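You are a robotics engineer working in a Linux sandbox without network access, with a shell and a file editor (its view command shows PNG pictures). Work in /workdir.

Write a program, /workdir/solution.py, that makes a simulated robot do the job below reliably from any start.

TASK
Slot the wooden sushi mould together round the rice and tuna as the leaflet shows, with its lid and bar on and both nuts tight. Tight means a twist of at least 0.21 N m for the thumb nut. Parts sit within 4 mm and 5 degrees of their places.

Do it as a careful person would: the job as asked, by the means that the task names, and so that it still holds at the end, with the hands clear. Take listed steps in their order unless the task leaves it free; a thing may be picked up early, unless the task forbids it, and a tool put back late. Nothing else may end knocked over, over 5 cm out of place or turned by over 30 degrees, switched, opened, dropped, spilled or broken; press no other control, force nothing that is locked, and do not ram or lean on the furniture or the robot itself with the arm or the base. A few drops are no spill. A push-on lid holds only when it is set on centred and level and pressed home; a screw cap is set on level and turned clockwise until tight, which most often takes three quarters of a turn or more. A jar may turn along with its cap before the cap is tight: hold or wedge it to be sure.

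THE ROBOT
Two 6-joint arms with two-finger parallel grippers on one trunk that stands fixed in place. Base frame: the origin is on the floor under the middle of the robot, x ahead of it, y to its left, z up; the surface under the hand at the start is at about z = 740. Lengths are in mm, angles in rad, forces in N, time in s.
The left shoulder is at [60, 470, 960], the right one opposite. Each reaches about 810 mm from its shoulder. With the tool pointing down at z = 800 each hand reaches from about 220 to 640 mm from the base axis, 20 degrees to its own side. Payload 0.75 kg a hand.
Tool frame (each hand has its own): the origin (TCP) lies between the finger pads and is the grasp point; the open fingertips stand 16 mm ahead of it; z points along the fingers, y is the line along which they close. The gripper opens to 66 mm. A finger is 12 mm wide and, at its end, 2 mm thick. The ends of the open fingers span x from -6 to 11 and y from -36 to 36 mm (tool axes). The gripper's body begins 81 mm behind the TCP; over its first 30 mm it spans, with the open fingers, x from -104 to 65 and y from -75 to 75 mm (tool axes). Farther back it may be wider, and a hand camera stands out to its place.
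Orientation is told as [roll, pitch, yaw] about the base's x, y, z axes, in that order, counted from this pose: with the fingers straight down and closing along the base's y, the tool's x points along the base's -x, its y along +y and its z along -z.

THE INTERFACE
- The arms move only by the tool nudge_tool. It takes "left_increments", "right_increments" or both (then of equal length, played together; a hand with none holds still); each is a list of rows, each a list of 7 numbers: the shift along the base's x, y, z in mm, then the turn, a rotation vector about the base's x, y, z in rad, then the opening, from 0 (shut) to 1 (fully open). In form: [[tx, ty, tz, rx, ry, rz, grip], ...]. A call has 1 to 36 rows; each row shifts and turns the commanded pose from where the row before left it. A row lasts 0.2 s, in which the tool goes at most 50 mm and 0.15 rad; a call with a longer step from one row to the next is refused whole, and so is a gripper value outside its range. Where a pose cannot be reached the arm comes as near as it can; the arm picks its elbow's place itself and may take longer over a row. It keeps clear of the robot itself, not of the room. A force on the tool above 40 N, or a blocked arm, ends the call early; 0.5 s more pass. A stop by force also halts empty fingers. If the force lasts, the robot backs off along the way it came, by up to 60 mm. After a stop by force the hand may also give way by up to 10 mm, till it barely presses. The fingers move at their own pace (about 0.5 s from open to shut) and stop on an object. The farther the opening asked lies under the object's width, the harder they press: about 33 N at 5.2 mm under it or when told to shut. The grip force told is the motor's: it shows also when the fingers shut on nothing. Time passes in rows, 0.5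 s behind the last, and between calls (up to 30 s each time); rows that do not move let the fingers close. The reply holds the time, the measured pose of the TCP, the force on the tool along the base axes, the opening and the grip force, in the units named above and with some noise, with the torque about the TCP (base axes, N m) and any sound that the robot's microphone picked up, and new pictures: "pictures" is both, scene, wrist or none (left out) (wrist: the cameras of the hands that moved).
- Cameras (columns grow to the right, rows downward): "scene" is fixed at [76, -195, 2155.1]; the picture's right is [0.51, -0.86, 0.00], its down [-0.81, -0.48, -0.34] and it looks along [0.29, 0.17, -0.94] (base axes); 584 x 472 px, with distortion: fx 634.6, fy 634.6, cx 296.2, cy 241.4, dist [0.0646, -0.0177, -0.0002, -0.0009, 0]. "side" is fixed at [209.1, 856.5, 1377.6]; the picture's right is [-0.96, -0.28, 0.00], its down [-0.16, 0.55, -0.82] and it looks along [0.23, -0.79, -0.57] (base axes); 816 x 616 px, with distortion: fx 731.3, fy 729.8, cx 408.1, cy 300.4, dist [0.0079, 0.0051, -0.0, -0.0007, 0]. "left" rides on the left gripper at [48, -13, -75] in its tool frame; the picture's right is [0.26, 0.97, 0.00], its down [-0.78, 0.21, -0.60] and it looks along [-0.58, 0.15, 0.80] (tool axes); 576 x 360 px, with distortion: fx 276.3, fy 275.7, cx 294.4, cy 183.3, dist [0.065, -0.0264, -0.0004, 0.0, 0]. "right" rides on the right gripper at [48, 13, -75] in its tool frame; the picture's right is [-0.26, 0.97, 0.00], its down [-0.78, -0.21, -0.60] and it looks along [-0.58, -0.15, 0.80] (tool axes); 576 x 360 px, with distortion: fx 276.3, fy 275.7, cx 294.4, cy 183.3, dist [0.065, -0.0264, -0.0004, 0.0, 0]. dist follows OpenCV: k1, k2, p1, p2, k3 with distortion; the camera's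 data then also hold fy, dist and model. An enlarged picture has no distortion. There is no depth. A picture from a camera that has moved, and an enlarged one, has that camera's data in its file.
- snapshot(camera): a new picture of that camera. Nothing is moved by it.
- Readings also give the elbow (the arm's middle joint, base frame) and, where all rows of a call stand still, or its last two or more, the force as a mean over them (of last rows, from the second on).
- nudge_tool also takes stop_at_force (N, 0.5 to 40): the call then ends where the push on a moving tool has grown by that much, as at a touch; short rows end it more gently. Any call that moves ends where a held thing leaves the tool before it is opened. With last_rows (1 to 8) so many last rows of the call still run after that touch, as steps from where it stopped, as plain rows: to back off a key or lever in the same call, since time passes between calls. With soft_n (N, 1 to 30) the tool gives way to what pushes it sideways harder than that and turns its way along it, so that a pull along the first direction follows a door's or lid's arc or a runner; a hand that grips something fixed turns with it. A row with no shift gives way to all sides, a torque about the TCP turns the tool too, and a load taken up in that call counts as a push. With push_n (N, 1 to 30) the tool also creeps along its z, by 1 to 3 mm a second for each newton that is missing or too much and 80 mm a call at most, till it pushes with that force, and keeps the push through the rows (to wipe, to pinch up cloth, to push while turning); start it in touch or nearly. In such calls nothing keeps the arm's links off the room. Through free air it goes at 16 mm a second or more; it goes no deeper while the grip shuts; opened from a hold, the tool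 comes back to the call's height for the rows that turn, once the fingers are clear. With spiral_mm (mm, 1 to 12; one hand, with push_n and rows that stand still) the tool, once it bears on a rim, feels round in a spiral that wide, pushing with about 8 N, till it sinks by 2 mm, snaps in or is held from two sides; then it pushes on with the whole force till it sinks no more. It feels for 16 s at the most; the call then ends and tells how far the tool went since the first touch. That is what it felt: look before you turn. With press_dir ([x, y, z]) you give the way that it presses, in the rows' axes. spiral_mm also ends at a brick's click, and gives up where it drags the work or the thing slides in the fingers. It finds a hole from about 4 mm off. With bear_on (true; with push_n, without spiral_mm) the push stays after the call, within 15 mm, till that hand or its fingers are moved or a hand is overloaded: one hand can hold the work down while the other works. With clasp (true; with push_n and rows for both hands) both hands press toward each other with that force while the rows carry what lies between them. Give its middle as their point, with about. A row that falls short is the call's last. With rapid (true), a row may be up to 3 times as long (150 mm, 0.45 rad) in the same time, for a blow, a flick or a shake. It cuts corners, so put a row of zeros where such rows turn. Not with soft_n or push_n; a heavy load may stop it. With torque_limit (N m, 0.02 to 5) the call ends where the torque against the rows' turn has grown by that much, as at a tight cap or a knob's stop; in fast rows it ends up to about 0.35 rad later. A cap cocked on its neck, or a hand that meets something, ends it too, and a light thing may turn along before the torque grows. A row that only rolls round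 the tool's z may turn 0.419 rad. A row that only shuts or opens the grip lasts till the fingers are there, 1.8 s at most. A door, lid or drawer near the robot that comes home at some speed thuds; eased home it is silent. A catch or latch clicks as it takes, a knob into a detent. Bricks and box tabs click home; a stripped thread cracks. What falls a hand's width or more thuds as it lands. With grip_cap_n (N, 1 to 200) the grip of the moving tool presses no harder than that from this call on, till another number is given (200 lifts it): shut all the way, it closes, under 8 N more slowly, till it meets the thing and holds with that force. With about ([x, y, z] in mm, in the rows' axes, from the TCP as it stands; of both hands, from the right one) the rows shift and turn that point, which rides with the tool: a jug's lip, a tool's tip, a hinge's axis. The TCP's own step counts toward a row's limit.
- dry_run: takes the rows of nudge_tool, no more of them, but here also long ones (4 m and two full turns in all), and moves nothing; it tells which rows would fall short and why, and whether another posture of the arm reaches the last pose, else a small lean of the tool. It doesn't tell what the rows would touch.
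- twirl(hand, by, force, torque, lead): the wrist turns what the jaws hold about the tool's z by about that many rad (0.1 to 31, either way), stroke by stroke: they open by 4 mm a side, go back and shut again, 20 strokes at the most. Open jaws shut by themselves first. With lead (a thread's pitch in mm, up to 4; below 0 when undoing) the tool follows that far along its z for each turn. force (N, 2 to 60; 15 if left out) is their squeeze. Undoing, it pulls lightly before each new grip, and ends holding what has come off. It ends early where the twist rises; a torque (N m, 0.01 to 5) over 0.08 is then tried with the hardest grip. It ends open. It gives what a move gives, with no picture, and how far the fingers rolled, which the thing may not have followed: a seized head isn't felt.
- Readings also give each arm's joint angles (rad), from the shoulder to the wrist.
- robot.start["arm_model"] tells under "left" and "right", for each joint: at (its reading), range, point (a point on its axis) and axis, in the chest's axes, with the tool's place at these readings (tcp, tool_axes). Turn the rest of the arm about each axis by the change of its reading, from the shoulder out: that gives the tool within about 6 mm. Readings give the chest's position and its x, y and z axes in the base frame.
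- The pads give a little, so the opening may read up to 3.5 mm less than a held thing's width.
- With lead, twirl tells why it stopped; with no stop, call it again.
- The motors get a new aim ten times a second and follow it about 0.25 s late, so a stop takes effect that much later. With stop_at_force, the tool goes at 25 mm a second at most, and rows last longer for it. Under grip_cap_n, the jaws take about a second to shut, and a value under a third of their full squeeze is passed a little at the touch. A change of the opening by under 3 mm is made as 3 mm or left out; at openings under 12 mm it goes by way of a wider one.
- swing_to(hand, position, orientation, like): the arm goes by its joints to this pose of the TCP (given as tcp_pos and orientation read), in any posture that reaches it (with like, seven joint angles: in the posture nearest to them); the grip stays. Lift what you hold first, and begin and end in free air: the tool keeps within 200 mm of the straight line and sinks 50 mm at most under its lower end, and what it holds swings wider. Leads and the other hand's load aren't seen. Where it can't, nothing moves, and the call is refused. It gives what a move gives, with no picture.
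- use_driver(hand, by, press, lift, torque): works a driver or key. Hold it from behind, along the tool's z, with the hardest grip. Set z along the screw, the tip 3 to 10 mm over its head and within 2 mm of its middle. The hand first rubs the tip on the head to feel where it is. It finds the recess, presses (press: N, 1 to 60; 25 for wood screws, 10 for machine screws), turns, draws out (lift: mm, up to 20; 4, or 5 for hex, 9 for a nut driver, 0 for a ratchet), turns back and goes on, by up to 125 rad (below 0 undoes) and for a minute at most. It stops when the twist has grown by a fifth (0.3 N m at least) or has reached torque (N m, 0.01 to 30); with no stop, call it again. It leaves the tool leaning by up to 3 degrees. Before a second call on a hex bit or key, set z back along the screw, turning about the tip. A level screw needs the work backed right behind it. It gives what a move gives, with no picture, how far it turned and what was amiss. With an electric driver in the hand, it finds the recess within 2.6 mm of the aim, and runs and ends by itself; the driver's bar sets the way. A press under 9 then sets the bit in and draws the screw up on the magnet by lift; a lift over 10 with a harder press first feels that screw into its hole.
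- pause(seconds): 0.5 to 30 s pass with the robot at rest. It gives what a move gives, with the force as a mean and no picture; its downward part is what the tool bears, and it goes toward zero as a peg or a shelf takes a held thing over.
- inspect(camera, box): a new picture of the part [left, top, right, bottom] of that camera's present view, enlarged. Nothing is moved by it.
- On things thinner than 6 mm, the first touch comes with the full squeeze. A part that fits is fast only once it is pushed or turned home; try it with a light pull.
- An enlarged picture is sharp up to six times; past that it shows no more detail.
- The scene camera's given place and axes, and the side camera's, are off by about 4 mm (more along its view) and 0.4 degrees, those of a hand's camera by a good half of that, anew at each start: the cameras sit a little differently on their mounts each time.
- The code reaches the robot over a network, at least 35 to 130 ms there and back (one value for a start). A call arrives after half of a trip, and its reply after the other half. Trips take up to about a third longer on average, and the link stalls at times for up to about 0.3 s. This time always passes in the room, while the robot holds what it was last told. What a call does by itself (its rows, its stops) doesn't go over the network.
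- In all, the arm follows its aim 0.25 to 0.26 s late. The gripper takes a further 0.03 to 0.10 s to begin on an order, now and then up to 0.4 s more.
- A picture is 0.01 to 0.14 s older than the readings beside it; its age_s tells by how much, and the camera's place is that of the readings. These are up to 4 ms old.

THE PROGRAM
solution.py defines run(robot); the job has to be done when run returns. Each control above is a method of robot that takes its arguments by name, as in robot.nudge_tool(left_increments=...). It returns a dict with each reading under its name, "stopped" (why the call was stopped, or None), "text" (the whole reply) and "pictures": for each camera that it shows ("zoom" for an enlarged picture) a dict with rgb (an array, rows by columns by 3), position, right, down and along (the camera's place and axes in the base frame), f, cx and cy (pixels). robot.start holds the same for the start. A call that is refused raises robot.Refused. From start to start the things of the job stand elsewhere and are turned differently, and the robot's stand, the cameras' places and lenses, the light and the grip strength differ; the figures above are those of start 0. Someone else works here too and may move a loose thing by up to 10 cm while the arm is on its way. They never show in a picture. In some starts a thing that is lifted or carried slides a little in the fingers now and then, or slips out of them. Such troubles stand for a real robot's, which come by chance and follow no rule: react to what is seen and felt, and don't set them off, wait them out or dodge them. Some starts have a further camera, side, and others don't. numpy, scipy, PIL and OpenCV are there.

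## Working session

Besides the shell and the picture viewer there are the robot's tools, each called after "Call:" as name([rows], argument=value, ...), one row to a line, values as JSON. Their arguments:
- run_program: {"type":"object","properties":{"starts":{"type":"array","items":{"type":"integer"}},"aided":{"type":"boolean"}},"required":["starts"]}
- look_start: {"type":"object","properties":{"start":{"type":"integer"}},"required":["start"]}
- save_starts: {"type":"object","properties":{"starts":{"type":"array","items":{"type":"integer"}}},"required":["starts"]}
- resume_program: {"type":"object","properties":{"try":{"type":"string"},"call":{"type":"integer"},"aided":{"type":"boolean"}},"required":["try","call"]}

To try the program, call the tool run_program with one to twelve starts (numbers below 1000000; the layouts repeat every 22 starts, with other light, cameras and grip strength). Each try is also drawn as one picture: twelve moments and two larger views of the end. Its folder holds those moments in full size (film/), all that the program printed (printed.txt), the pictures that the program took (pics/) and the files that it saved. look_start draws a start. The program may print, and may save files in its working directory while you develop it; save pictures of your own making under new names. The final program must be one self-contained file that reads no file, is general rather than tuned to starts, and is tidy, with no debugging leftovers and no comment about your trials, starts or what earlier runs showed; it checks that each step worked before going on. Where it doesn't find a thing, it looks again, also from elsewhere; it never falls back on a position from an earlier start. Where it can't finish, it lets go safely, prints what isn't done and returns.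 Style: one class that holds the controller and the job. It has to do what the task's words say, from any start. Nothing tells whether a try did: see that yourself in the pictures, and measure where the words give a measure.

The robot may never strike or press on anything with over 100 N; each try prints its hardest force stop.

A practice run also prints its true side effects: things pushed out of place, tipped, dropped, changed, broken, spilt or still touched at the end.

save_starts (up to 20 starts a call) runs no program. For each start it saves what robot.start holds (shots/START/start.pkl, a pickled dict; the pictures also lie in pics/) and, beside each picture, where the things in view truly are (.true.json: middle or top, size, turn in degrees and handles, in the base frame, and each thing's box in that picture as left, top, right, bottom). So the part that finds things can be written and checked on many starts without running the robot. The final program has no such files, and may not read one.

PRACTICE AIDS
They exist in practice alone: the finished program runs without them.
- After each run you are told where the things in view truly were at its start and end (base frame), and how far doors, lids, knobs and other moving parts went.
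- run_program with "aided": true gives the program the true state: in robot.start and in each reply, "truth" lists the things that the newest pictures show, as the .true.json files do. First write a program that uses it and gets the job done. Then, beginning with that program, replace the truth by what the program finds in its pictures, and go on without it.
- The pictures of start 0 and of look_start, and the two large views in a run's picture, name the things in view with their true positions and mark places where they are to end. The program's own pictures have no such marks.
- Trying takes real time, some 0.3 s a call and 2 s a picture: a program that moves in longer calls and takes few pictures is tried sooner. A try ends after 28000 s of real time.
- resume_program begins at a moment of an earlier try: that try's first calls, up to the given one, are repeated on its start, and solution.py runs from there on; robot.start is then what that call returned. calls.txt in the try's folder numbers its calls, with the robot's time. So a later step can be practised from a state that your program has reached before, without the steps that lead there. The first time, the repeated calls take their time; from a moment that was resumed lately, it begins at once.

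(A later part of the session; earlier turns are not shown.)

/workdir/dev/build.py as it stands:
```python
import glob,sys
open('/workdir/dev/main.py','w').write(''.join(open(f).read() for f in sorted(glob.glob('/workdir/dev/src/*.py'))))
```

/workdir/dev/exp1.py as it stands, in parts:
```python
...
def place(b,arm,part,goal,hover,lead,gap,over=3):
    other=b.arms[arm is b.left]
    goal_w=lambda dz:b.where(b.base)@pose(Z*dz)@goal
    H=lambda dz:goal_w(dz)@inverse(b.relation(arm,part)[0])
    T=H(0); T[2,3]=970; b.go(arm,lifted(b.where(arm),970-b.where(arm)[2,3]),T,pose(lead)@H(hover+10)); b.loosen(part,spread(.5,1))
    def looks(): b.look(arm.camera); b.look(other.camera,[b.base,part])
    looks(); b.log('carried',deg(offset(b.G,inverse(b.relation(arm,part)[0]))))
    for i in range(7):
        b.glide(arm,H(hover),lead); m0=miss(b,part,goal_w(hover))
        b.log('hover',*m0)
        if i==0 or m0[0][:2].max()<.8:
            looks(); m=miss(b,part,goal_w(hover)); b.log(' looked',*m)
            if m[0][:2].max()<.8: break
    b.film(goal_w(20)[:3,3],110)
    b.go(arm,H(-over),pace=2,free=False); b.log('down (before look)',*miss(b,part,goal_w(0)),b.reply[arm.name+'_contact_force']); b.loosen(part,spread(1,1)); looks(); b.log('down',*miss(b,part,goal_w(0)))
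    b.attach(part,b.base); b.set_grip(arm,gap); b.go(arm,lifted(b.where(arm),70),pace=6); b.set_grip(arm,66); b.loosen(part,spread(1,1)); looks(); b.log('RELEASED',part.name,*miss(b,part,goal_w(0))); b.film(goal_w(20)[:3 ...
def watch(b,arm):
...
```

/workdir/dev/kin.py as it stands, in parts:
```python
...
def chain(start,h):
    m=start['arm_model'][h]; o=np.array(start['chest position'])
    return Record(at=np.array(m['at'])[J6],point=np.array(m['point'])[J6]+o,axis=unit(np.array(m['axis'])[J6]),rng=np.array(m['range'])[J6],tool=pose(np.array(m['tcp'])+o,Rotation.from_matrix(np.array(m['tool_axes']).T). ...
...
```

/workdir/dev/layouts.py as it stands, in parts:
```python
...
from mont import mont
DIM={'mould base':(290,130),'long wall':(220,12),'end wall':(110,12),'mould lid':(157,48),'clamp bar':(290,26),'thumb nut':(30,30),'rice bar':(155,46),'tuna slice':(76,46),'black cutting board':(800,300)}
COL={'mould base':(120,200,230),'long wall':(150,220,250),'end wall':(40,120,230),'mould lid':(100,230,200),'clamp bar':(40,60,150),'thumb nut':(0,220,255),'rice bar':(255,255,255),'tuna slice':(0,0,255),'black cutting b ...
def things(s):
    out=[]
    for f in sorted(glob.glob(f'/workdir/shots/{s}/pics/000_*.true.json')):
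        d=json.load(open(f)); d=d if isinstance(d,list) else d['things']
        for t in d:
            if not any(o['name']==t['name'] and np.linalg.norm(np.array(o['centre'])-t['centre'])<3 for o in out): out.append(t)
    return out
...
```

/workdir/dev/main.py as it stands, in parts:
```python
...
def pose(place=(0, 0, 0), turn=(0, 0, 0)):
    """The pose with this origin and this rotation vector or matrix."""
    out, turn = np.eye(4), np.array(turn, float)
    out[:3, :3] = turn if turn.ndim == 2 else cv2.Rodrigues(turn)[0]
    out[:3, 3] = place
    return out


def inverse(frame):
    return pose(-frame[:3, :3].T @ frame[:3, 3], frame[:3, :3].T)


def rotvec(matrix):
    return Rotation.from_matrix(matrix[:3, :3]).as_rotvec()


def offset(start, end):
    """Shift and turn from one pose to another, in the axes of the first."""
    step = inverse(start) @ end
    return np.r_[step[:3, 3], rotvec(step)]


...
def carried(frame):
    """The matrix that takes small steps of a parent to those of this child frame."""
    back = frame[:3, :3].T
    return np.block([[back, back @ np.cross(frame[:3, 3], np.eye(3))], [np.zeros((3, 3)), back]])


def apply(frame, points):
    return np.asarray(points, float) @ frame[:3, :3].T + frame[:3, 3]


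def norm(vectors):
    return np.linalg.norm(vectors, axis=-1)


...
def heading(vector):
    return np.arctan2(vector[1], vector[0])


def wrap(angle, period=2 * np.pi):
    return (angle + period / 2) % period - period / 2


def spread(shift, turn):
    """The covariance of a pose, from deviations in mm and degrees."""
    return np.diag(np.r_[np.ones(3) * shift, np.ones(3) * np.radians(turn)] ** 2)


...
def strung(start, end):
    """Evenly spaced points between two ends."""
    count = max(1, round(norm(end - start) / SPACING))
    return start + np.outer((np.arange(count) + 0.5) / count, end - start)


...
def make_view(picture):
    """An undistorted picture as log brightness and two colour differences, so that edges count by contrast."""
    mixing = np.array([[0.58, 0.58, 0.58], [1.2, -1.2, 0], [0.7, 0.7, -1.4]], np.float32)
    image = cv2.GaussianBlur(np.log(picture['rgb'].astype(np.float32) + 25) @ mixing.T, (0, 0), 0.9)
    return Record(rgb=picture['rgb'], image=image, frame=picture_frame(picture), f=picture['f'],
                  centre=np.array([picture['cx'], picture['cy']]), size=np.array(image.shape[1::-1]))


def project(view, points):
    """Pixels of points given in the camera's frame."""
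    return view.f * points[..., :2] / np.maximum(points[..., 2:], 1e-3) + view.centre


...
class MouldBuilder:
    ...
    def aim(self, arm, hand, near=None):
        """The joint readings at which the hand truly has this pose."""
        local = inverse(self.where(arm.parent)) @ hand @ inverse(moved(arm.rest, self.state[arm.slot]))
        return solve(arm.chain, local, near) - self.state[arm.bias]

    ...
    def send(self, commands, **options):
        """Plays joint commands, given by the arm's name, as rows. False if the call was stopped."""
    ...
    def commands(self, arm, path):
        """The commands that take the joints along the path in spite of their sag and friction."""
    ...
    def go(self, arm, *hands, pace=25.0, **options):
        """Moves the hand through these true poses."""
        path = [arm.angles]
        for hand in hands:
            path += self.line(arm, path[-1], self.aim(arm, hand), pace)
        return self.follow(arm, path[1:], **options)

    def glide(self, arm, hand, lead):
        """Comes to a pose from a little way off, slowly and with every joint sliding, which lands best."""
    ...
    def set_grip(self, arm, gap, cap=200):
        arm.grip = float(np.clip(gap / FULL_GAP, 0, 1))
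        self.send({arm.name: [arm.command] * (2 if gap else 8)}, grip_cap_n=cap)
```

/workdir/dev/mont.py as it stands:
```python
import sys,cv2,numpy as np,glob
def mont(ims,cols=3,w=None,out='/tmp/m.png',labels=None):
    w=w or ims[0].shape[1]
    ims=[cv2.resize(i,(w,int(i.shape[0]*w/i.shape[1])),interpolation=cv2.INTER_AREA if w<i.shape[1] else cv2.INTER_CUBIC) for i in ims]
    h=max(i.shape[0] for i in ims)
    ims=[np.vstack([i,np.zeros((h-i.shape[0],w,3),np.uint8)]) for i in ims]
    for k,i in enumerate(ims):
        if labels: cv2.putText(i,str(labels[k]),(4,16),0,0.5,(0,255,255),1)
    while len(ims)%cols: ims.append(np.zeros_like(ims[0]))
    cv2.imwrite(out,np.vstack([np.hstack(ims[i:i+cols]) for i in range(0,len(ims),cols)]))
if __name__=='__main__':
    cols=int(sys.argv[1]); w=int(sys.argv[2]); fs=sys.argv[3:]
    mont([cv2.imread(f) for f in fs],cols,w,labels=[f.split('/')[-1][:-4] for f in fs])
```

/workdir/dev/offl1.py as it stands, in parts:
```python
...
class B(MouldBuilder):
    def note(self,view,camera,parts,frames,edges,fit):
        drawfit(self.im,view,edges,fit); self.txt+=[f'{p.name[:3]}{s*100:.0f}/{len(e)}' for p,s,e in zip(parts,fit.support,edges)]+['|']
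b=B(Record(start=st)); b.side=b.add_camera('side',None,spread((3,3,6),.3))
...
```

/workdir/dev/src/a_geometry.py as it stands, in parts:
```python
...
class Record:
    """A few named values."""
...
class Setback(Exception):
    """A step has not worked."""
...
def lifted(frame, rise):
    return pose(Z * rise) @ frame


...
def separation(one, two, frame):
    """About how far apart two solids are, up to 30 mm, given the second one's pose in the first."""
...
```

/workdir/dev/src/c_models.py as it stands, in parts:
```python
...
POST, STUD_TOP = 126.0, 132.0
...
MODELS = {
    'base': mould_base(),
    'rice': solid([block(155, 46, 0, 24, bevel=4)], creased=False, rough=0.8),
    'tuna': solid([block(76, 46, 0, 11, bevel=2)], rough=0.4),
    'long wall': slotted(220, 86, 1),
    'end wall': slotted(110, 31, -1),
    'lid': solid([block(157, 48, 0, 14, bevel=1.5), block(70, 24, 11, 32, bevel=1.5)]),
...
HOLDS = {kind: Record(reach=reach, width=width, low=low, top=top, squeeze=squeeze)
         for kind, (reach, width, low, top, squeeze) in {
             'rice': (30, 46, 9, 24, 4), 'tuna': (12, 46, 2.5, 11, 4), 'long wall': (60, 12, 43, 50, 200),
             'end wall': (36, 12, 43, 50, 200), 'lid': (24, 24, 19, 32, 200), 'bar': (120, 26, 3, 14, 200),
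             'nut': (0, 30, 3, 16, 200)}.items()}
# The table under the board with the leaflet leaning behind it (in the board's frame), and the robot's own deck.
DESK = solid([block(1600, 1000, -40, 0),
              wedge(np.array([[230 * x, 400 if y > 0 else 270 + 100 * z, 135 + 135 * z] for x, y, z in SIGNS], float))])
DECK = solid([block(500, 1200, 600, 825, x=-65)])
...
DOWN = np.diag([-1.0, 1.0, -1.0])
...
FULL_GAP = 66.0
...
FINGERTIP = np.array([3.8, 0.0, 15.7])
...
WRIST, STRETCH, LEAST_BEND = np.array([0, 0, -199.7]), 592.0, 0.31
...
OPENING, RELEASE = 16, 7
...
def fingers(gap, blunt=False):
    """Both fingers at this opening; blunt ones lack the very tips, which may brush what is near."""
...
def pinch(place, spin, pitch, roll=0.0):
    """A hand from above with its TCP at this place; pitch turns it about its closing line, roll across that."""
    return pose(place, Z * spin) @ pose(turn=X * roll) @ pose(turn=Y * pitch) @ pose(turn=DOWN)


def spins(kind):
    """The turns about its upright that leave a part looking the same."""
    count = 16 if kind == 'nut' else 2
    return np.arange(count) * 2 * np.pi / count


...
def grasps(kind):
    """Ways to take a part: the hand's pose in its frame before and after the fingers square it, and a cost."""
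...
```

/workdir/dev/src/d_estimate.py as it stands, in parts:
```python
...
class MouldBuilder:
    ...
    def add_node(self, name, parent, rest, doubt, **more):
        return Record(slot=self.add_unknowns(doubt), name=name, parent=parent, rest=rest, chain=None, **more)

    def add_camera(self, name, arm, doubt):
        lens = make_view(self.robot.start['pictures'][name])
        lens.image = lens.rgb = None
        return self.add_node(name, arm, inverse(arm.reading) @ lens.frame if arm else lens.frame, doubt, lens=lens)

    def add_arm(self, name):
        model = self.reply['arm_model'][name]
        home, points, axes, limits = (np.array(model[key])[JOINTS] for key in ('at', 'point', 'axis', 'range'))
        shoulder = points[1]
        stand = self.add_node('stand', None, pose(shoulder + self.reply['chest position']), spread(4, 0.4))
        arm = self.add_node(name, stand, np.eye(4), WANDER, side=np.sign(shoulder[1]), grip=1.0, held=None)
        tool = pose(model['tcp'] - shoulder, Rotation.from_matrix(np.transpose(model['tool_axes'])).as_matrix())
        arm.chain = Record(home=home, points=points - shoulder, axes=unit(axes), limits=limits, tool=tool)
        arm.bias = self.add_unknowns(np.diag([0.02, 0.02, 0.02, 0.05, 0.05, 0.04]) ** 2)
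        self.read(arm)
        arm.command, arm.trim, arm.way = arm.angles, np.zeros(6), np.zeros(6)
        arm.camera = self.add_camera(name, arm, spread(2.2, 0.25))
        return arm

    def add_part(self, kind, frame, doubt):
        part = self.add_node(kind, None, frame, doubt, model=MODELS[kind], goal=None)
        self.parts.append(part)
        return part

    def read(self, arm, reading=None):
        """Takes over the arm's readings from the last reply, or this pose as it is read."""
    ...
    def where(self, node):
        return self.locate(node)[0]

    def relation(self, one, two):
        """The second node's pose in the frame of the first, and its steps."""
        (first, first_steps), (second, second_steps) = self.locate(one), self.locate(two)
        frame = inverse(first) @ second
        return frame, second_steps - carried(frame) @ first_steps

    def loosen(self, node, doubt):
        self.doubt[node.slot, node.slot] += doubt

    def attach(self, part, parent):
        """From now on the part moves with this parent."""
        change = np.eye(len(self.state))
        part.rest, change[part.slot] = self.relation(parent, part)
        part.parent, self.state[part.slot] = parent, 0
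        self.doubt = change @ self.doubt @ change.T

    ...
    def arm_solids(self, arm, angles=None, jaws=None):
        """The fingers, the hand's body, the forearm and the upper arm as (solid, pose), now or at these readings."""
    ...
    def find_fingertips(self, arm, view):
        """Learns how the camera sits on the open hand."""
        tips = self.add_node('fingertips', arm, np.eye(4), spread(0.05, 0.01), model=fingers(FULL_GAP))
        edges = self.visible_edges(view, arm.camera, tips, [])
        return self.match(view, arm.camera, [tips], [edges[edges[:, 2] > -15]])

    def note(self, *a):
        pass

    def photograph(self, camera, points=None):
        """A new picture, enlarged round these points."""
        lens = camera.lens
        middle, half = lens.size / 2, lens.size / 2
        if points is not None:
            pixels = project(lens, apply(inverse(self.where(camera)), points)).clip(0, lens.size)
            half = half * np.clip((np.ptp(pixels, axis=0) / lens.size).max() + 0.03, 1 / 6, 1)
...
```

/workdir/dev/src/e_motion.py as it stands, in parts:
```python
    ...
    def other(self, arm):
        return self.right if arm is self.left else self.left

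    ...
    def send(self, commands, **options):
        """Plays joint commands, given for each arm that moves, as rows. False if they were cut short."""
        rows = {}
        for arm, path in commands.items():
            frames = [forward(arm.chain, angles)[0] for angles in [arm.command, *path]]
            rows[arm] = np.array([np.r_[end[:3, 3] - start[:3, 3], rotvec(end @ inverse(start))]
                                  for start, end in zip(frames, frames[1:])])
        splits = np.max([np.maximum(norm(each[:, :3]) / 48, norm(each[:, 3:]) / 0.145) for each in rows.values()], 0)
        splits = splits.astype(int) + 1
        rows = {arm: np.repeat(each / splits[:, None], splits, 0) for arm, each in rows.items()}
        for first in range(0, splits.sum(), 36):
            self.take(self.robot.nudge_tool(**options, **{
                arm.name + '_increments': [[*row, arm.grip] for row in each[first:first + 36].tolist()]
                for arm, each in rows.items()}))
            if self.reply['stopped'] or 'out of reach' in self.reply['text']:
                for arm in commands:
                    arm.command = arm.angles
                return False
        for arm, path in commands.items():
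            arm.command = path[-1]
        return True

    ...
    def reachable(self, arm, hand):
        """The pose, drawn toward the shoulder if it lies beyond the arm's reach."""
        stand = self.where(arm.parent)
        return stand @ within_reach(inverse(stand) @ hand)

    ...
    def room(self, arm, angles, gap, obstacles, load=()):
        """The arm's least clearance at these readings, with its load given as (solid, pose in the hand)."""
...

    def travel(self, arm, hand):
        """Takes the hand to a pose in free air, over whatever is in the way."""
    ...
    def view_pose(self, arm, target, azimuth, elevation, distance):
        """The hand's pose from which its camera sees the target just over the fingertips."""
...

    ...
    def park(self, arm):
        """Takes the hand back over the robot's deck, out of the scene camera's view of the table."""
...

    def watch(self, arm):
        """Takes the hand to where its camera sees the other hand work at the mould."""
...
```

```bash
cd /workdir/dev; cat > src/f_handle.py <<'E'

    # -------------------------------------------------------------- choosing a grasp

    def strain(self, arm, hand):
        """A cost for how far the arm must stretch or fold to have its hand at this pose."""
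        away = norm(apply(hand, WRIST) - arm.shoulder)
        return np.inf if away > STRETCH else (max(away - 520, 300 - away, 0) / 30) ** 2

    def feasible(self, arm, hand, gap, obstacles):
        """Whether the joints allow this pose with some play, and the arm touches nothing there."""
        angles, limits = self.aim(arm, hand), arm.chain.limits
        return ((angles > limits[:, 0] + 0.25).all() and (angles < limits[:, 1] - 0.25).all() and angles[4] > 0.3
                and self.room(arm, angles, gap, obstacles) > 1.5)

    def fittings(self, arm, hold, seat):
        """The poses in which a part that is held so could go into its seat, each with its cost."""
        if abs(hold[0, 3]) > 50 or seat.kind == 'nut' and hold[2, 2] > -0.997:
            return []
        goals = [seat.goal @ pose(turn=Z * spin) for spin in spins(seat.kind)]
        base = self.where(self.base)
        costs = [self.strain(arm, lifted(base @ goal @ hold, seat.hover + 10)) for goal in goals]
        return [(cost, goal) for cost, goal in zip(costs, goals) if cost < np.inf]

    def fits_in(self, arm, part, hand):
        """Whether the hand has room to let go of the part at this pose."""
        obstacles = [each for each in self.obstacles(arm, part) if each[0] in (DECK, DESK, *MODELS.values())]
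        return self.feasible(arm, hand, HOLDS[part.name].width + RELEASE, obstacles)

    def plan(self, part, seat):
        """The arm and grasp that take the part to its seat, or failing that, nearer to it."""
        frame, options = self.where(part), []
        for arm, grasp in itertools.product(self.arms, grasps(part.name)):
            cost = grasp.cost + self.strain(arm, frame @ grasp.askew)
            if cost < np.inf:
                options += [(cost + more, arm, grasp, goal)
                            for more, goal in [(DETOUR, None), *self.fittings(arm, grasp.square, seat)]]
        obstacles = [each for each in self.obstacles(self.left) if each[0] in (DECK, DESK, *MODELS.values())]
        takes = functools.lru_cache(maxsize=None)(
            lambda arm, grasp: self.feasible(arm, frame @ grasp.askew, HOLDS[part.name].width + OPENING, obstacles))
        for cost, arm, grasp, goal in sorted(options, key=lambda option: option[0]):
            if takes(arm, grasp) and (goal is None or self.fits_in(arm, part, self.where(self.base) @ goal @ grasp.square)):
                self.log('PLAN', part.name, arm.name, 'cost', round(cost, 1), 'direct' if goal is not None else 'DETOUR', grasp.square[:3, 3], 'pitch', np.arccos(-grasp.square[2, 2]).round(2), 'roll', grasp.roll)
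                return arm, grasp
        raise Setback(f'no hand can take the {part.name}')

    # -------------------------------------------------------------- taking and setting down

    def close_in(self, arm, part, hold, gap):
        """Brings the open fingers round a part, looking on the way; hold is the hand's pose in the part's frame."""
        def hand(rise=0):
            return lifted(self.where(part) @ hold, rise)

        self.set_grip(arm, FULL_GAP)
        self.travel(arm, hand(90))
        if part in self.look(arm.camera, suspect=part, doubt=NUDGED):
            raise Setback(f'the {part.name} is not where it was')
        self.set_grip(arm, gap)
        self.travel(arm, hand(50))
        self.glide(arm, hand(25), 25 * Z)
        self.look(arm.camera, suspect=part, doubt=NUDGED)
        for attempt in range(6):
            self.glide(arm, hand(), 25 * Z)
            self.look(arm.camera)
            miss = offset(hand(), self.where(arm))
            self.log('  close_in', miss[:3], np.degrees(miss[3:]))
            if np.abs(miss[:3]).max() < 1.2 + 0.3 * attempt:
                return
        raise Setback(f'the fingers do not get round the {part.name}')

    def check_hold(self, arm):
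        """Makes sure that the part is still in the fingers, and looks whether it has slid there."""
        part = arm.held
        if arm.gap < HOLDS[part.name].width - 6:
            raise Setback(f'the {part.name} is not in the fingers')
        across = carried(self.relation(arm, part)[0])
        self.loosen(part, across @ SLID @ across.T / 100)
        self.look(arm.camera, suspect=part, doubt=across @ SLID @ across.T)
        self.log('  hold', arm.gap, offset(np.eye(4), pose(turn=DOWN) @ self.relation(part, arm)[0]) * np.repeat((1, 57.3), 3))

    def pick(self, arm, part, grasp):
        hold = HOLDS[part.name]
        self.close_in(arm, part, grasp.askew, hold.width + OPENING)
        self.set_grip(arm, 0, hold.squeeze)
        arm.held = part
        self.attach(part, arm)
        # The fingers bring the part into their middle and square it.
        x, y, _ = part.rest[:3, :3].T
        square = Rotation.align_vectors([Y * np.sign(y[1])], [y])[0].as_matrix() if part.name != 'nut' else np.eye(3)
        part.rest = pose(FINGERTIP, square) @ pose(-FINGERTIP) @ part.rest
        self.loosen(part, spread(1.2, 1.2 + 30 * abs(grasp.roll)))
        self.check_hold(arm)
        self.go(arm, lifted(self.where(arm), 35), pace=5)
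        self.check_hold(arm)

    def inspect_work(self, arm, part):
        """Looks at the part through the working hand's camera and the other's; True if one of them finds it."""
        missed = [self.look(arm.camera), self.look(self.other(arm).camera, [self.base, part])]
        return any(part not in each for each in missed)

    def carrying(self, arm, seat, rise=0.0):
        """The hand's pose at which the part that it holds is this high over the seat."""
        return self.where(seat.on) @ lifted(seat.goal, rise) @ self.relation(arm.held, arm)[0]

    def astray(self, part, seat, rise=0.0):
        """How far each corner of the part is from its place, along the axes of what it is to sit on."""
        return apply(self.relation(seat.on, part)[0], part.model.box) - apply(lifted(seat.goal, rise), part.model.box)

    def align(self, arm, seat):
        """Holds the part right over its seat."""
        part, lead = arm.held, self.where(seat.on)[:3, :3] @ seat.lead
        for attempt in range(12):
            self.glide(arm, self.carrying(arm, seat, seat.hover), lead)
            limit = seat.fit * (1 + attempt / 8)
            first = np.abs(self.astray(part, seat, seat.hover)).max(0)
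            if attempt % 3 == 0 or first[:2].max() < limit:
                self.check_hold(arm)
                self.look(self.other(arm).camera, [self.base, part])
                miss = np.abs(self.astray(part, seat, seat.hover)).max(0)
                self.log('  align', attempt, first, miss)
                if miss[:2].max() < limit and miss[2] < 3:
                    return

    def lower(self, arm, seat, bottom):
        """Lowers the part from its hover in short steps; False if something holds it up."""
        for rise in np.linspace(seat.hover, bottom, int((seat.hover - bottom) / 12) + 2)[1:]:
            self.go(arm, self.carrying(arm, seat, rise), pace=2.0, free=False)
            lag = self.astray(arm.held, seat, max(rise, 0))[:, 2].mean()
            self.log('  lower', round(rise), 'lag', round(lag, 1), np.abs(self.astray(arm.held, seat, max(rise, 0))).max(0), self.reply[arm.name + '_contact_force'])
            if lag > 5:
                return False
        return True

    def let_go(self, arm, parent):
        """Opens the fingers and lifts the hand off."""
        part, arm.held = arm.held, None
        self.attach(part, parent)
        self.set_grip(arm, HOLDS[part.name].width + (OPENING if HOLDS[part.name].width > 20 else RELEASE))
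        self.go(arm, lifted(self.where(arm), 45), pace=5)
        self.set_grip(arm, FULL_GAP)
        self.loosen(part, spread(1, 1))

    def set_down(self, arm, seat):
        """Sets the part into its seat and lets go of it."""
        part = arm.held
        self.travel(arm, pose(self.where(seat.on)[:3, :3] @ seat.lead) @ self.carrying(arm, seat, seat.hover + 5))
        self.check_hold(arm)
        self.look(self.other(arm).camera, [self.base, part])
        for _ in range(4):
            self.align(arm, seat)
            down = self.lower(arm, seat, -seat.press)
            self.check_hold(arm)
            self.look(self.other(arm).camera, [self.base, part])
            self.log('  down', down, np.abs(self.astray(part, seat)).max(0))
            self.film(part)
            if down and self.astray(part, seat)[:, 2].mean() < 2.5:
                break
            self.go(arm, self.carrying(arm, seat, seat.hover + 5), pace=4, free=False)
        else:
            raise Setback(f'the {part.name} does not go in')
        self.let_go(arm, seat.on)
        self.inspect_work(arm, part)
        self.log('  RELEASED', part.name, offset(seat.goal, self.relation(seat.on, part)[0]) * np.repeat((1, 57.3), 3))

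    def free_spot(self, arm, seat):
        """A seat on the board for the held part, from where a hand can take it on well."""
        part, board = arm.held, self.where(self.board)
        hold, now = self.relation(part, arm)[0], self.relation(self.board, part)[0]
        above = lifted(self.where(self.base) @ seat.goal, seat.hover) @ pose(turn=DOWN)
        next_arm = min(self.arms, key=lambda each: norm(apply(above, WRIST) - each.shoulder) - 70 * (each is arm))
        options = []
        for x, y, turn in itertools.product(range(-380, 381, 20), range(-130, 131, 20), np.linspace(-1.2, 1.2, 7)):
            goal = pose((x, y, self.board.model.high[2]), Z * (heading(now[:, 0]) + turn))
            if (np.abs(apply(goal, part.model.box)[:, :2]) < self.board.model.high[:2] - 8).all():
                cost = self.strain(arm, board @ goal @ hold) + 2 * self.strain(next_arm, board @ goal @ pose(turn=DOWN))
                options.append((cost + turn ** 2 + norm((goal - now)[:3, 3]) / 100, goal))
        others = [(each.model, self.where(each)) for each in self.parts if each not in (part, self.board)] + self.clips
        for cost, goal in sorted(options, key=lambda option: option[0]):
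            back = inverse(board @ goal)
            if (cost < np.inf and all(separation(part.model, model, back @ frame) > 25 for model, frame in others)
                    and self.fits_in(arm, part, board @ goal @ hold)):
                self.log('  spot', (board @ goal)[:3, 3], cost)
                return Record(on=self.board, goal=goal, hover=8, lead=25 * Z, fit=6, press=2)
        raise Setback(f'there is no room to put the {part.name} down')

    def fitting(self, arm, seat):
        """The seat, turned the way that suits the hand's present hold; None if no way does."""
        hold = self.relation(arm.held, arm)[0]
        for _, goal in sorted(self.fittings(arm, hold, seat), key=lambda option: option[0]):
            if self.fits_in(arm, arm.held, self.where(self.base) @ goal @ hold):
                return Record(**{**vars(seat), 'on': self.base, 'goal': goal})
        return None

    # -------------------------------------------------------------- bringing the base within reach

    def route(self):
        """Poses in which the base slides off the board, to lie before it and along it, past the other parts."""
        board, flat = self.where(self.board), self.relation(self.board, self.base)[0]
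        deck = strung(np.array([DECK.high[0], -400, 0]), np.array([DECK.high[0], 400, 0]))[::4]
        points = [apply(self.where(part), part.model.probes[::3]) for part in self.parts
                  if part not in (self.base, self.board)]
        points = apply(inverse(board), np.concatenate([deck, *points])) @ (1, 1j, 0)
        start, share = np.r_[flat[:2, 3], 150 * heading(flat[:, 0])], np.linspace(0, 1, 17)[:, None]
        middle, front = apply(inverse(board), (270, -10, 0))[0], self.board.model.low[1] - self.base.model.high[1] - 12
        bends, routes = np.c_[3 * share * (1 - share) ** 2, 3 * share ** 2 * (1 - share)], []
        for turn in [each for each in (-np.pi, 0, np.pi) if abs(150 * each - start[2]) < 300]:
            genes, scatter = np.zeros(7), np.full(7, 40.0)
            for _ in range(6):
                tries = genes + scatter * self.random.standard_normal((120, 7))
                ends = np.array([middle, front, 150 * turn]) + tries[:, None, 6:] * X
                paths = start + share * (ends - start) + bends @ tries[:, :6].reshape(-1, 2, 3)
                local = (points - paths @ [[1], [1j], [0]]) * np.exp(-1j * paths[..., 2:] / 150)
                gaps = np.maximum(abs(local.real) - self.base.model.high[0], abs(local.imag) - self.base.model.high[1])
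                costs = (((15 - gaps.min(2)).clip(0) ** 2).sum(1) / 30 + norm(np.diff(paths, axis=1)).sum(1) / 40
                         + (tries[:, 6] / 25) ** 2 + np.diff(paths[..., 1]).clip(0).sum(1) / 10)
                best = np.argsort(costs)[:15]
                genes, scatter = tries[best].mean(0), tries[best].std(0) + 3
                routes.append((costs[best[0]], paths[best[0]], gaps[best[0]].min(1)))
        cost, path, gaps = min(routes, key=lambda route: route[0])
        self.log('route', cost, gaps.round(), path[0], path[-1])
        tilt = rotvec(pose(turn=-Z * start[2] / 150) @ flat)
        return [board @ pose((x, y, flat[2, 3] * left), Z * turn / 150) @ pose(turn=tilt * left)
                for (x, y, turn), left in zip(path, 1 - share[:, 0])]

    def post_hold(self, arm, route):
        """The hand's pose on the post that ends on its side, in the base's frame, good all along the route."""
        post = np.array([POST * arm.side * np.sign(route[-1][1, 0]), 0, 66])
        holds = [(4 * pitch ** 2, pinch(post, spin, pitch)) for spin in spins('nut') for pitch in np.linspace(-0.8, 0.8, 9)]
        holds = [(cost + max(self.strain(arm, frame @ hold) for frame in route[::4]), hold) for cost, hold in holds]
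        obstacles = self.obstacles(arm)
        later = [each for each in self.obstacles(arm, self.base) if each[0] in (DECK, DESK, *MODELS.values())]
        for cost, hold in sorted(holds, key=lambda option: option[0]):
            rolls = [self.aim(arm, frame @ hold)[5] for frame in route[::4]]
            if (cost < np.inf and np.ptp(rolls) < 3.5 and self.feasible(arm, route[0] @ hold, 45, obstacles)
                    and all(self.feasible(arm, frame @ hold, 17, later) for frame in route[4::4])):
                self.log('post', arm.name, cost, np.arccos(-hold[2, 2]))
                return hold
        raise Setback(f'the {arm.name} hand cannot take a post of the base')

    def slide_base(self):
        """Slides the base by its two posts to where both hands reach all of it."""
        route = self.route()
        for arm in self.arms:
            self.close_in(arm, self.base, self.post_hold(arm, route), 45)
        for arm in self.arms:
            self.set_grip(arm, 0)
        self.log('posts', [arm.gap for arm in self.arms])
        holds = {arm: self.relation(self.base, arm)[0] for arm in self.arms}
        posts = np.array([holds[arm][:3, 3] for arm in self.arms])
        lead, last = np.zeros(3), {arm: arm.angles for arm in self.arms}
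        for frame in [*route[1:], *[route[-1]] * 3]:
            drawn = pose(frame[:3, 3] + lead * (1, 1, 0), Z * lead[2]) @ pose(turn=frame[:3, :3])
            paths = {arm: np.linspace(last[arm], self.aim(arm, self.reachable(arm, drawn @ holds[arm]), last[arm]), 5)[1:]
                     for arm in self.arms}
            if not self.send({arm: self.commands(arm, path) for arm, path in paths.items()}):
                break
            last = {arm: path[-1] for arm, path in paths.items()}
            wanted, hands = apply(frame, posts), np.array([self.where(arm)[:3, 3] for arm in self.arms])
            miss = np.r_[(wanted - hands).mean(0)[:2], wrap(heading(wanted[0] - wanted[1]) - heading(hands[0] - hands[1]))]
            lead = (lead + 0.6 * miss).clip((-40, -40, -0.25), (40, 40, 0.25))
            self.log('  slide', miss * (1, 1, 57.3), (wanted - hands)[:, 2], lead * (1, 1, 57.3), [self.reply[arm.name + '_contact_force'] for arm in self.arms])
        self.send({arm: [arm.angles + arm.trim] * 3 for arm in self.arms})
        self.base.rest = pose(-np.r_[miss[:2], 0]) @ frame @ pose(turn=-Z * miss[2])
        self.base.parent, self.state[self.base.slot] = None, 0
        self.loosen(self.base, spread(5, 2))
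        for arm in self.arms:
            self.set_grip(arm, 45)
        for arm in self.arms:
            self.go(arm, lifted(self.where(arm), 95), pace=10)
            self.set_grip(arm, FULL_GAP)
        for arm in self.arms:
            self.watch(arm)
        for camera in (self.scene, self.left.camera, self.right.camera):
            self.look(camera, [self.base])
E
python - <<'E'
f='/workdir/dev/src/c_models.py'; s=open(f).read()
s=s.replace('''# The table under the board''','''
def seat_at(kind, place, hover, fit, press, lead=(0, 0, 25), spin=0.0):
    """A part's place on the base.

    It comes by way of lead to this hover, must be aligned there within fit, and is pressed so far down (mm).
    """
    return Record(kind=kind, goal=pose(place, Z * spin), hover=hover, fit=fit, press=press, lead=np.array(lead))


# The leaflet's steps, in their order.
SEATS = [seat_at('rice', (0, 0, 28), 6, 1.0, 1),
         *[seat_at('tuna', (39 * side, 0, 52), 5, 1.0, 1, (8 * side, 0, 25)) for side in (1, -1)],
         *[seat_at('long wall', (0, 31 * side, 20), 12, 0.9, 3, (0, 12 * side, 40)) for side in (1, -1)],
         *[seat_at('end wall', (86 * side, 0, 20), 54, 0.8, 4, spin=np.pi / 2) for side in (-1, 1)],
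         seat_at('lid', (0, 0, 63), 11, 0.8, 2),
         seat_at('bar', (0, 0, 96), 40, 0.6, 2),
         *[seat_at('nut', (POST * side, 0, 110), 26, 0.6, 0) for side in (-1, 1)]]
# What it costs to put a part down and take it anew, beside the costs of awkward grasps.
DETOUR = 6.0
# How a part may shift unseen: lying on the table (in its own axes), and held (in the hand's).
NUDGED, SLID = spread((7, 7, 1), (1, 1, 4)), spread((5, 0.5, 5), (1, 7, 1))
# The table under the board''')
open(f,'w').write(s)
f='/workdir/dev/src/d_estimate.py'; s=open(f).read()
s=s.replace("        self.read(arm)\n        arm.command,","        self.read(arm)\n        arm.shoulder = stand.rest[:3, 3]\n        arm.command,")
s=s.replace("    def note(self, *a):\n        pass\n","    def note(self, *a):\n        pass\n\n    def log(self, *a):\n        pass\n\n    def film(self, *a):\n        pass\n")
open(f,'w').write(s)
E
cat > tools.py <<'E'
import sys; sys.path.insert(0,'/workdir/dev')
from main import *
import main
from mont import mont
import pickle,time,os,io,traceback
np.set_printoptions(precision=1,suppress=True,linewidth=200)
KIND={'mould base':'base','rice bar':'rice','tuna slice':'tuna','long wall':'long wall','end wall':'end wall','mould lid':'lid','clamp bar':'bar','thumb nut':'nut','black cutting board':'board'}
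def truepose(t):
    k=KIND[t['name']]; yaw=np.radians(t['yaw'])
    if k=='board' and np.sin(yaw)>0: yaw+=np.pi
    T=pose(t['centre'],[0,0,yaw])@pose(-MODELS[k].middle)
    if k=='board': T[2,3]=740
    return T
def dots(im,px,cols,k):
    for u,c in zip((px+.5)*k-.5,cols):
        if abs(u).max()<1e4: cv2.circle(im,(int(u[0]*16),int(u[1]*16)),int(11*k),c,-1,cv2.LINE_AA,4)
def canvas(v,k=1.5): return cv2.resize(v.rgb[:,:,::-1],None,fx=k,fy=k,interpolation=cv2.INTER_CUBIC)
def drawfit(im,v,edges,fit,k=1.5):
    dots(im,np.concatenate([project(v,apply(f,e[:,:3])) for f,e in zip(fit.frames,edges)]),[(0,255,0) if f>.35 else (255,0,255) for f in fit.found],k)
def deg(x): x=np.array(x,float); x[...,3:]*=57.3; return x
SHARED={**{('m',k):v for k,v in MODELS.items()},**{('s',i):v for i,v in enumerate(SEATS)}}
class P(pickle.Pickler):
    ids={id(v):k for k,v in SHARED.items()}
    def persistent_id(self,o): return self.ids.get(id(o))
class U(pickle.Unpickler):
    def persistent_load(self,k): return SHARED[tuple(k)]
def load(f,robot=None,cls=None):
    d,extra=U(open(f,'rb')).load(); b=(cls or Logged).__new__(cls or Logged); vars(b).update(d); b.robot=robot; b.im=None
    for p in b.parts: p.model=MODELS[p.name]
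    return b,extra
class Counting:
    def __init__(s,r): s.r=r; s.n=0; s.start=r.start; s.Refused=r.Refused
    def __getattr__(s,k):
        def f(**kw): s.n+=1; return getattr(s.r,k)(**kw)
        return f
class Logged(MouldBuilder):
    n=0; im=None; quiet=False
    def log(self,*a):
        if self.quiet: return
        with open('log.txt','a') as f: print(f"[{self.reply.get('time',0):.0f}]",*[round(x,2) if isinstance(x,float) else x for x in a],file=f)
    def save(self,f,extra=None):
        os.makedirs(os.path.dirname(f),exist_ok=True)
        d={k:v for k,v in vars(self).items() if k not in('robot','im')}; d['reply']={k:v for k,v in self.reply.items() if k!='pictures'}
        P(open(f,'wb')).dump((d,extra))
    def mark(self,name): self.flush(); self.save(f'state/{name}.pkl'); self.log('MARK',name,'call',self.robot.n)
    def flush(self):
        if self.im is not None:
            os.makedirs('fit',exist_ok=True); cv2.imwrite(f'fit/{self.n:03d}_{self.cam}.jpg',self.im); self.im=None; self.log('    pic',self.n,self.cam,*self.txt)
    def photograph(self,camera,points=None):
        self.flush(); v=super().photograph(camera,points); self.n+=1; self.im=canvas(v); self.cam=camera.name; self.txt=[]
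        self.save(f'look/{self.n:03d}.pkl',(camera.name,{k:x for k,x in vars(v).items() if k!='image'})); return v
    def note(self,view,camera,parts,frames,edges,fit):
        if self.im is None: return
        drawfit(self.im,view,edges,fit); self.txt+=[f'{p.name[:3]}{s*100:.0f}/{len(e)}' for p,s,e in zip(parts,fit.support,edges)]+['|']
    def look(self,*a,**k):
        r=super().look(*a,**k); self.flush(); return r
    def reconsider(self,view,camera,part,doubt):
        T=self.where(part); r=super().reconsider(view,camera,part,doubt)
        if r: self.log('  SHIFTED',part.name,deg(offset(T,self.where(part))))
        return r
    def take(self,reply):
        super().take(reply); t=reply['text']
        if reply['stopped'] or 'out of reach' in t: self.log('STOP',t[:400].replace('\n',' / '))
        for k in reply:
            if 'sound' in k or 'heard' in k: self.log('SOUND',reply[k])
    def from_truth(self,truth=None):
        for t in truth or self.robot.start['truth']:
            if t['name'] in KIND: self.add_part(KIND[t['name']],truepose(t),spread(1.5,(t['tilt']+.5,t['tilt']+.5,.6)))
        self.base=self.kind('base')[0]; self.board=self.kind('board')[0]; self.clips=[(p.model,self.where(p)) for p in self.parts if 'wall' in p.name]
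    def kind(self,k): return [p for p in self.parts if p.name==k]
    def film(self,part,half=110):
        if not getattr(self,'side',None): return
        v=self.side; p=apply(inverse(v.frame),apply(self.where(part),part.model.middle)); u=project(v,p); h=half*v.f/p[2]
        box=np.clip([u[0]-h*1.32,u[1]-h,u[0]+h*1.32,u[1]+h],0,np.r_[v.size,v.size])
        try: im=self.robot.inspect(camera='side',box=[int(x) for x in box])['pictures']['zoom']['rgb']
        except Exception: return
        os.makedirs('side',exist_ok=True); cv2.imwrite(f"side/{self.reply['time']:04.0f}.jpg",im[:,:,::-1])
def begin(robot):
    b=Logged(Counting(robot))
    if 'side' in robot.start['pictures']: b.side=make_view(robot.start['pictures']['side']); b.side.image=b.side.rgb=None
    return b
def lookview(extra):
    v=extra[1]; return make_view(dict(rgb=v['rgb'],right=v['frame'][:3,0],down=v['frame'][:3,1],along=v['frame'][:3,2],position=v['frame'][:3,3],f=v['f'],cx=v['centre'][0],cy=v['centre'][1]))
E
cat > exp2.py <<'E'
from tools import *
def calibrate(b):
    for arm in b.arms: b.park(arm)
    b.look(b.scene); b.look(b.scene,[b.board])
    for arm in b.arms:
        b.find_fingertips(arm,b.photograph(arm.camera)); b.flush()
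        for az,t in((2.0,apply(b.where(b.base),[0,0,20])),(2.9,[450,arm.side*250,760]),(1.0,[400,arm.side*150,760])):
            b.travel(arm,b.view_pose(arm,np.array(t),arm.side*az,1.0,360)); b.look(arm.camera)
        b.log(arm.name,b.state[arm.bias]*57.3,deg(b.state[arm.parent.slot]),deg(b.state[arm.camera.slot]),'trim',arm.trim*1e3)
        b.travel(arm,pinch((350,arm.side*400,980),0,0))
def face_base(b):
    if b.where(b.base)[1,0]<0:
        T=pose(turn=Z*np.pi); n=b.add_node('base',b.base,T,spread(.01,.01),model=b.base.model); b.attach(n,None); b.parts[b.parts.index(b.base)]=n; b.base=n
def install(b,seat):
    part=min([p for p in b.kind(seat.kind) if not p.goal],key=lambda p:norm(b.where(p)[:3,3]-(b.where(b.base)@seat.goal)[:3,3]))
    for _ in range(3):
        arm,grasp=b.plan(part,seat); b.watch(b.other(arm)); b.pick(arm,part,grasp); s=b.fitting(arm,seat)
        if s and seat.kind=='nut': part.goal=seat; return arm,s
        b.set_down(arm,s or b.free_spot(arm,seat))
        if s: part.goal=seat; return
def run(robot):
    b=begin(robot); b.from_truth()
    try:
        calibrate(b); b.mark('calibrated'); b.slide_base(); face_base(b); b.log('base',deg(offset(np.eye(4),b.relation(b.board,b.base)[0]))); b.mark('slid')
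        for i,seat in enumerate(SEATS[:9]): install(b,seat); b.mark(f'seat{i}')
    except Exception: b.log(traceback.format_exc()); print(traceback.format_exc()[-300:])
    b.flush()
E
python build.py; cat > /tmp/t.py <<'E'
import sys; sys.path.insert(0,'/workdir/dev')
from tools import *
from layouts import things
from exp2 import face_base
Logged.log=lambda s,*a:print('  ',*[round(x,2) if isinstance(x,float) else x for x in a])
for s in map(int,sys.argv[1:]):
    st=pickle.load(open(f'/workdir/shots/{s}/start.pkl','rb')); b=Logged(Record(start=st)); b.from_truth(things(s)); print('START',s)
    for arm in b.arms: arm.angles=b.aim(arm,pinch((70,190*arm.side,1010),-arm.side*np.pi/2,0))
    t0=time.time(); r=b.route()
    for arm in b.arms: b.post_hold(arm,r)
    b.base.rest=r[-1]; face_base(b); print('   t',time.time()-t0)
    for seat in SEATS:
        part=[p for p in b.kind(seat.kind) if not p.goal][0]; t0=time.time()
        try: b.plan(part,seat)
        except Setback as e: print(e)
        if time.time()-t0>1: print('   t',time.time()-t0)
        part.goal=seat; part.rest=b.where(b.base)@seat.goal
E
python /tmp/t.py 0 2 14
```

```text
START 0
   route 6.62 [15. 15. 16. 21. 18. 17. 18. 17. 17. 17. 18. 16. 18. 19. 17. 19. 11.] [ -22.5 -125.3 -290.6] [  48.1 -227.  -471.2]
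   post left 0.0 0.0
   post right 1.86 0.6
   t 0.29275989532470703
   PLAN rice left cost 0.0 direct [ 3.8  0.  24.7] pitch 0.0 roll 0
   PLAN tuna left cost 0.0 direct [ 3.8  0.  18.2] pitch 0.0 roll 0
   PLAN tuna left cost 0.1 direct [ 6.1  0.  17.8] pitch 0.15 roll 0
   PLAN long wall right cost 0.0 direct [ 3.8  0.  58.7] pitch 0.0 roll 0
   PLAN long wall right cost 0.1 direct [ 6.1  0.  58.3] pitch 0.15 roll 0
   PLAN end wall right cost 0.5 direct [17.3  0.  57.6] pitch 0.3 roll 0
   PLAN end wall right cost 6.4 DETOUR [ 8.3  0.  57.6] pitch 0.3 roll 0
   PLAN lid left cost 0.4 direct [-8.3  0.  33.6] pitch 0.3 roll 0
   PLAN bar left cost 12.9 DETOUR [-70.3   0.   20.8] pitch 0.45 roll -0.2
   PLAN nut right cost 6.4 DETOUR [ 4.6 -0.  18.7] pitch 0.3 roll 0
   PLAN nut right cost 6.1 DETOUR [-1.7 -1.7 18.9] pitch 0.15 roll 0
START 2
   route 8.86 [16. 15. 14. 15. 16. 16. 18. 19. 15. 15. 22. 28. 26. 25. 27. 32. 25.] [  90.  -154.   238.2] [   7.4 -227.   471.2]Traceback (most recent call last):
  File "/tmp/t.py", line 10, in <module>
    for arm in b.arms: b.post_hold(arm,r)
                       ~~~~~~~~~~~^^^^^^^
  File "/workdir/dev/main.py", line 1080, in post_hold
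    raise Setback(f'the {arm.name} hand cannot take a post of the base')
main.Setback: the left hand cannot take a post of the base
```

```bash
cd /workdir/dev; cat >> tools.py <<'E'
def why(b,arm,hand,gap,obstacles):
    q=b.aim(arm,hand); names={id(v):k for k,v in MODELS.items()}; names.update({id(DECK):'deck',id(DESK):'desk'})
    S=b.arm_solids(arm,q,fingers(round(gap),True))[:3]
    r=min((separation(m,o,inverse(f)@g)-4*(n!='fing'),n,names.get(id(o),'arm')) for n,(m,f) in zip(('fing','body','link'),S) for o,g in obstacles)
    return q.round(2).tolist(),round(r[0],1),r[1:]
E
cat > /tmp/t2.py <<'E'
import sys; sys.path.insert(0,'/workdir/dev')
from tools import *
from layouts import things
st=pickle.load(open(f'/workdir/shots/2/start.pkl','rb')); b=Logged(Record(start=st)); b.quiet=True; b.from_truth(things(2))
for arm in b.arms: arm.angles=b.aim(arm,pinch((70,190*arm.side,1010),-arm.side*np.pi/2,0))
route=b.route(); arm=b.left; print(route[0][:3,3],route[-1][:3,3])
post = np.array([POST * arm.side * np.sign(route[-1][1, 0]), 0, 66])
holds = [(4 * pitch ** 2, pinch(post, spin, pitch),spin,pitch) for spin in spins('nut') for pitch in np.linspace(-0.8, 0.8, 9)]
holds = sorted([(c + max(b.strain(arm, frame @ h) for frame in route[::4]), h,s,p) for c,h,s,p in holds],key=lambda o:o[0])
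for c,h,s,p in holds[:8]: print(round(c,1),round(s,1),round(p,1),(route[0]@h)[:3,3],why(b,arm,route[0]@h,45,b.obstacles(arm)),why(b,arm,route[-1]@h,45,b.obstacles(arm,b.base)))
E
python /tmp/t2.py
```

```text
[348. -79. 749.] [275.    3.6 740. ]
3.2 2.4 0.8 [474.  -76.8 815. ] ([0.96, 0.94, 1.1, -0.43, 0.34, -2.6], np.float64(15.1), ('fing', 'base')) ([1.32, 0.7, 1.63, -0.69, 1.35, -0.69], np.float64(-28.4), ('body', 'deck'))
3.2 5.5 -0.8 [474.  -76.8 815. ] ([0.96, 0.94, 1.1, -0.43, 0.34, 0.54], np.float64(14.4), ('fing', 'base')) ([1.32, 0.7, 1.63, -0.68, 1.35, 2.45], np.float64(-8.6), ('body', 'deck'))
3.4 2.0 0.8 [474.  -76.8 815. ] ([0.86, 0.95, 1.08, 0.58, 0.4, 2.38], np.float64(14.9), ('fing', 'base')) ([1.36, 0.58, 1.88, -0.92, 1.1, -0.77], np.float64(-39.8), ('body', 'deck'))
3.4 5.1 -0.8 [474.  -76.8 815. ] ([0.86, 0.95, 1.08, 0.58, 0.4, -0.76], np.float64(14.5), ('fing', 'base')) ([1.36, 0.58, 1.88, -0.91, 1.1, 2.37], np.float64(-13.2), ('body', 'deck'))
4.8 2.4 0.6 [474.  -76.8 815. ] ([0.95, 1.02, 0.84, -0.16, 0.69, -2.86], np.float64(14.6), ('fing', 'base')) ([1.26, 0.6, 1.7, -0.57, 1.2, -0.79], np.float64(-13.2), ('body', 'deck'))
4.8 5.5 -0.6 [474.  -76.8 815. ] ([0.95, 1.02, 0.84, -0.16, 0.7, 0.28], np.float64(14.4), ('fing', 'base')) ([1.26, 0.6, 1.71, -0.57, 1.2, 2.36], np.float64(4.1), ('body', 'deck'))
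5.1 2.0 0.6 [474.  -76.8 815. ] ([0.88, 1.03, 0.81, 0.24, 0.73, 2.72], np.float64(14.7), ('fing', 'base')) ([1.29, 0.51, 1.9, -0.75, 0.97, -0.95], np.float64(-13.2), ('body', 'deck'))
5.1 5.1 -0.6 [474.  -76.8 815. ] ([0.88, 1.03, 0.81, 0.24, 0.73, -0.42], np.float64(14.3), ('fing', 'base')) ([1.29, 0.51, 1.9, -0.75, 0.96, 2.19], np.float64(5.8), ('body', 'deck'))
```

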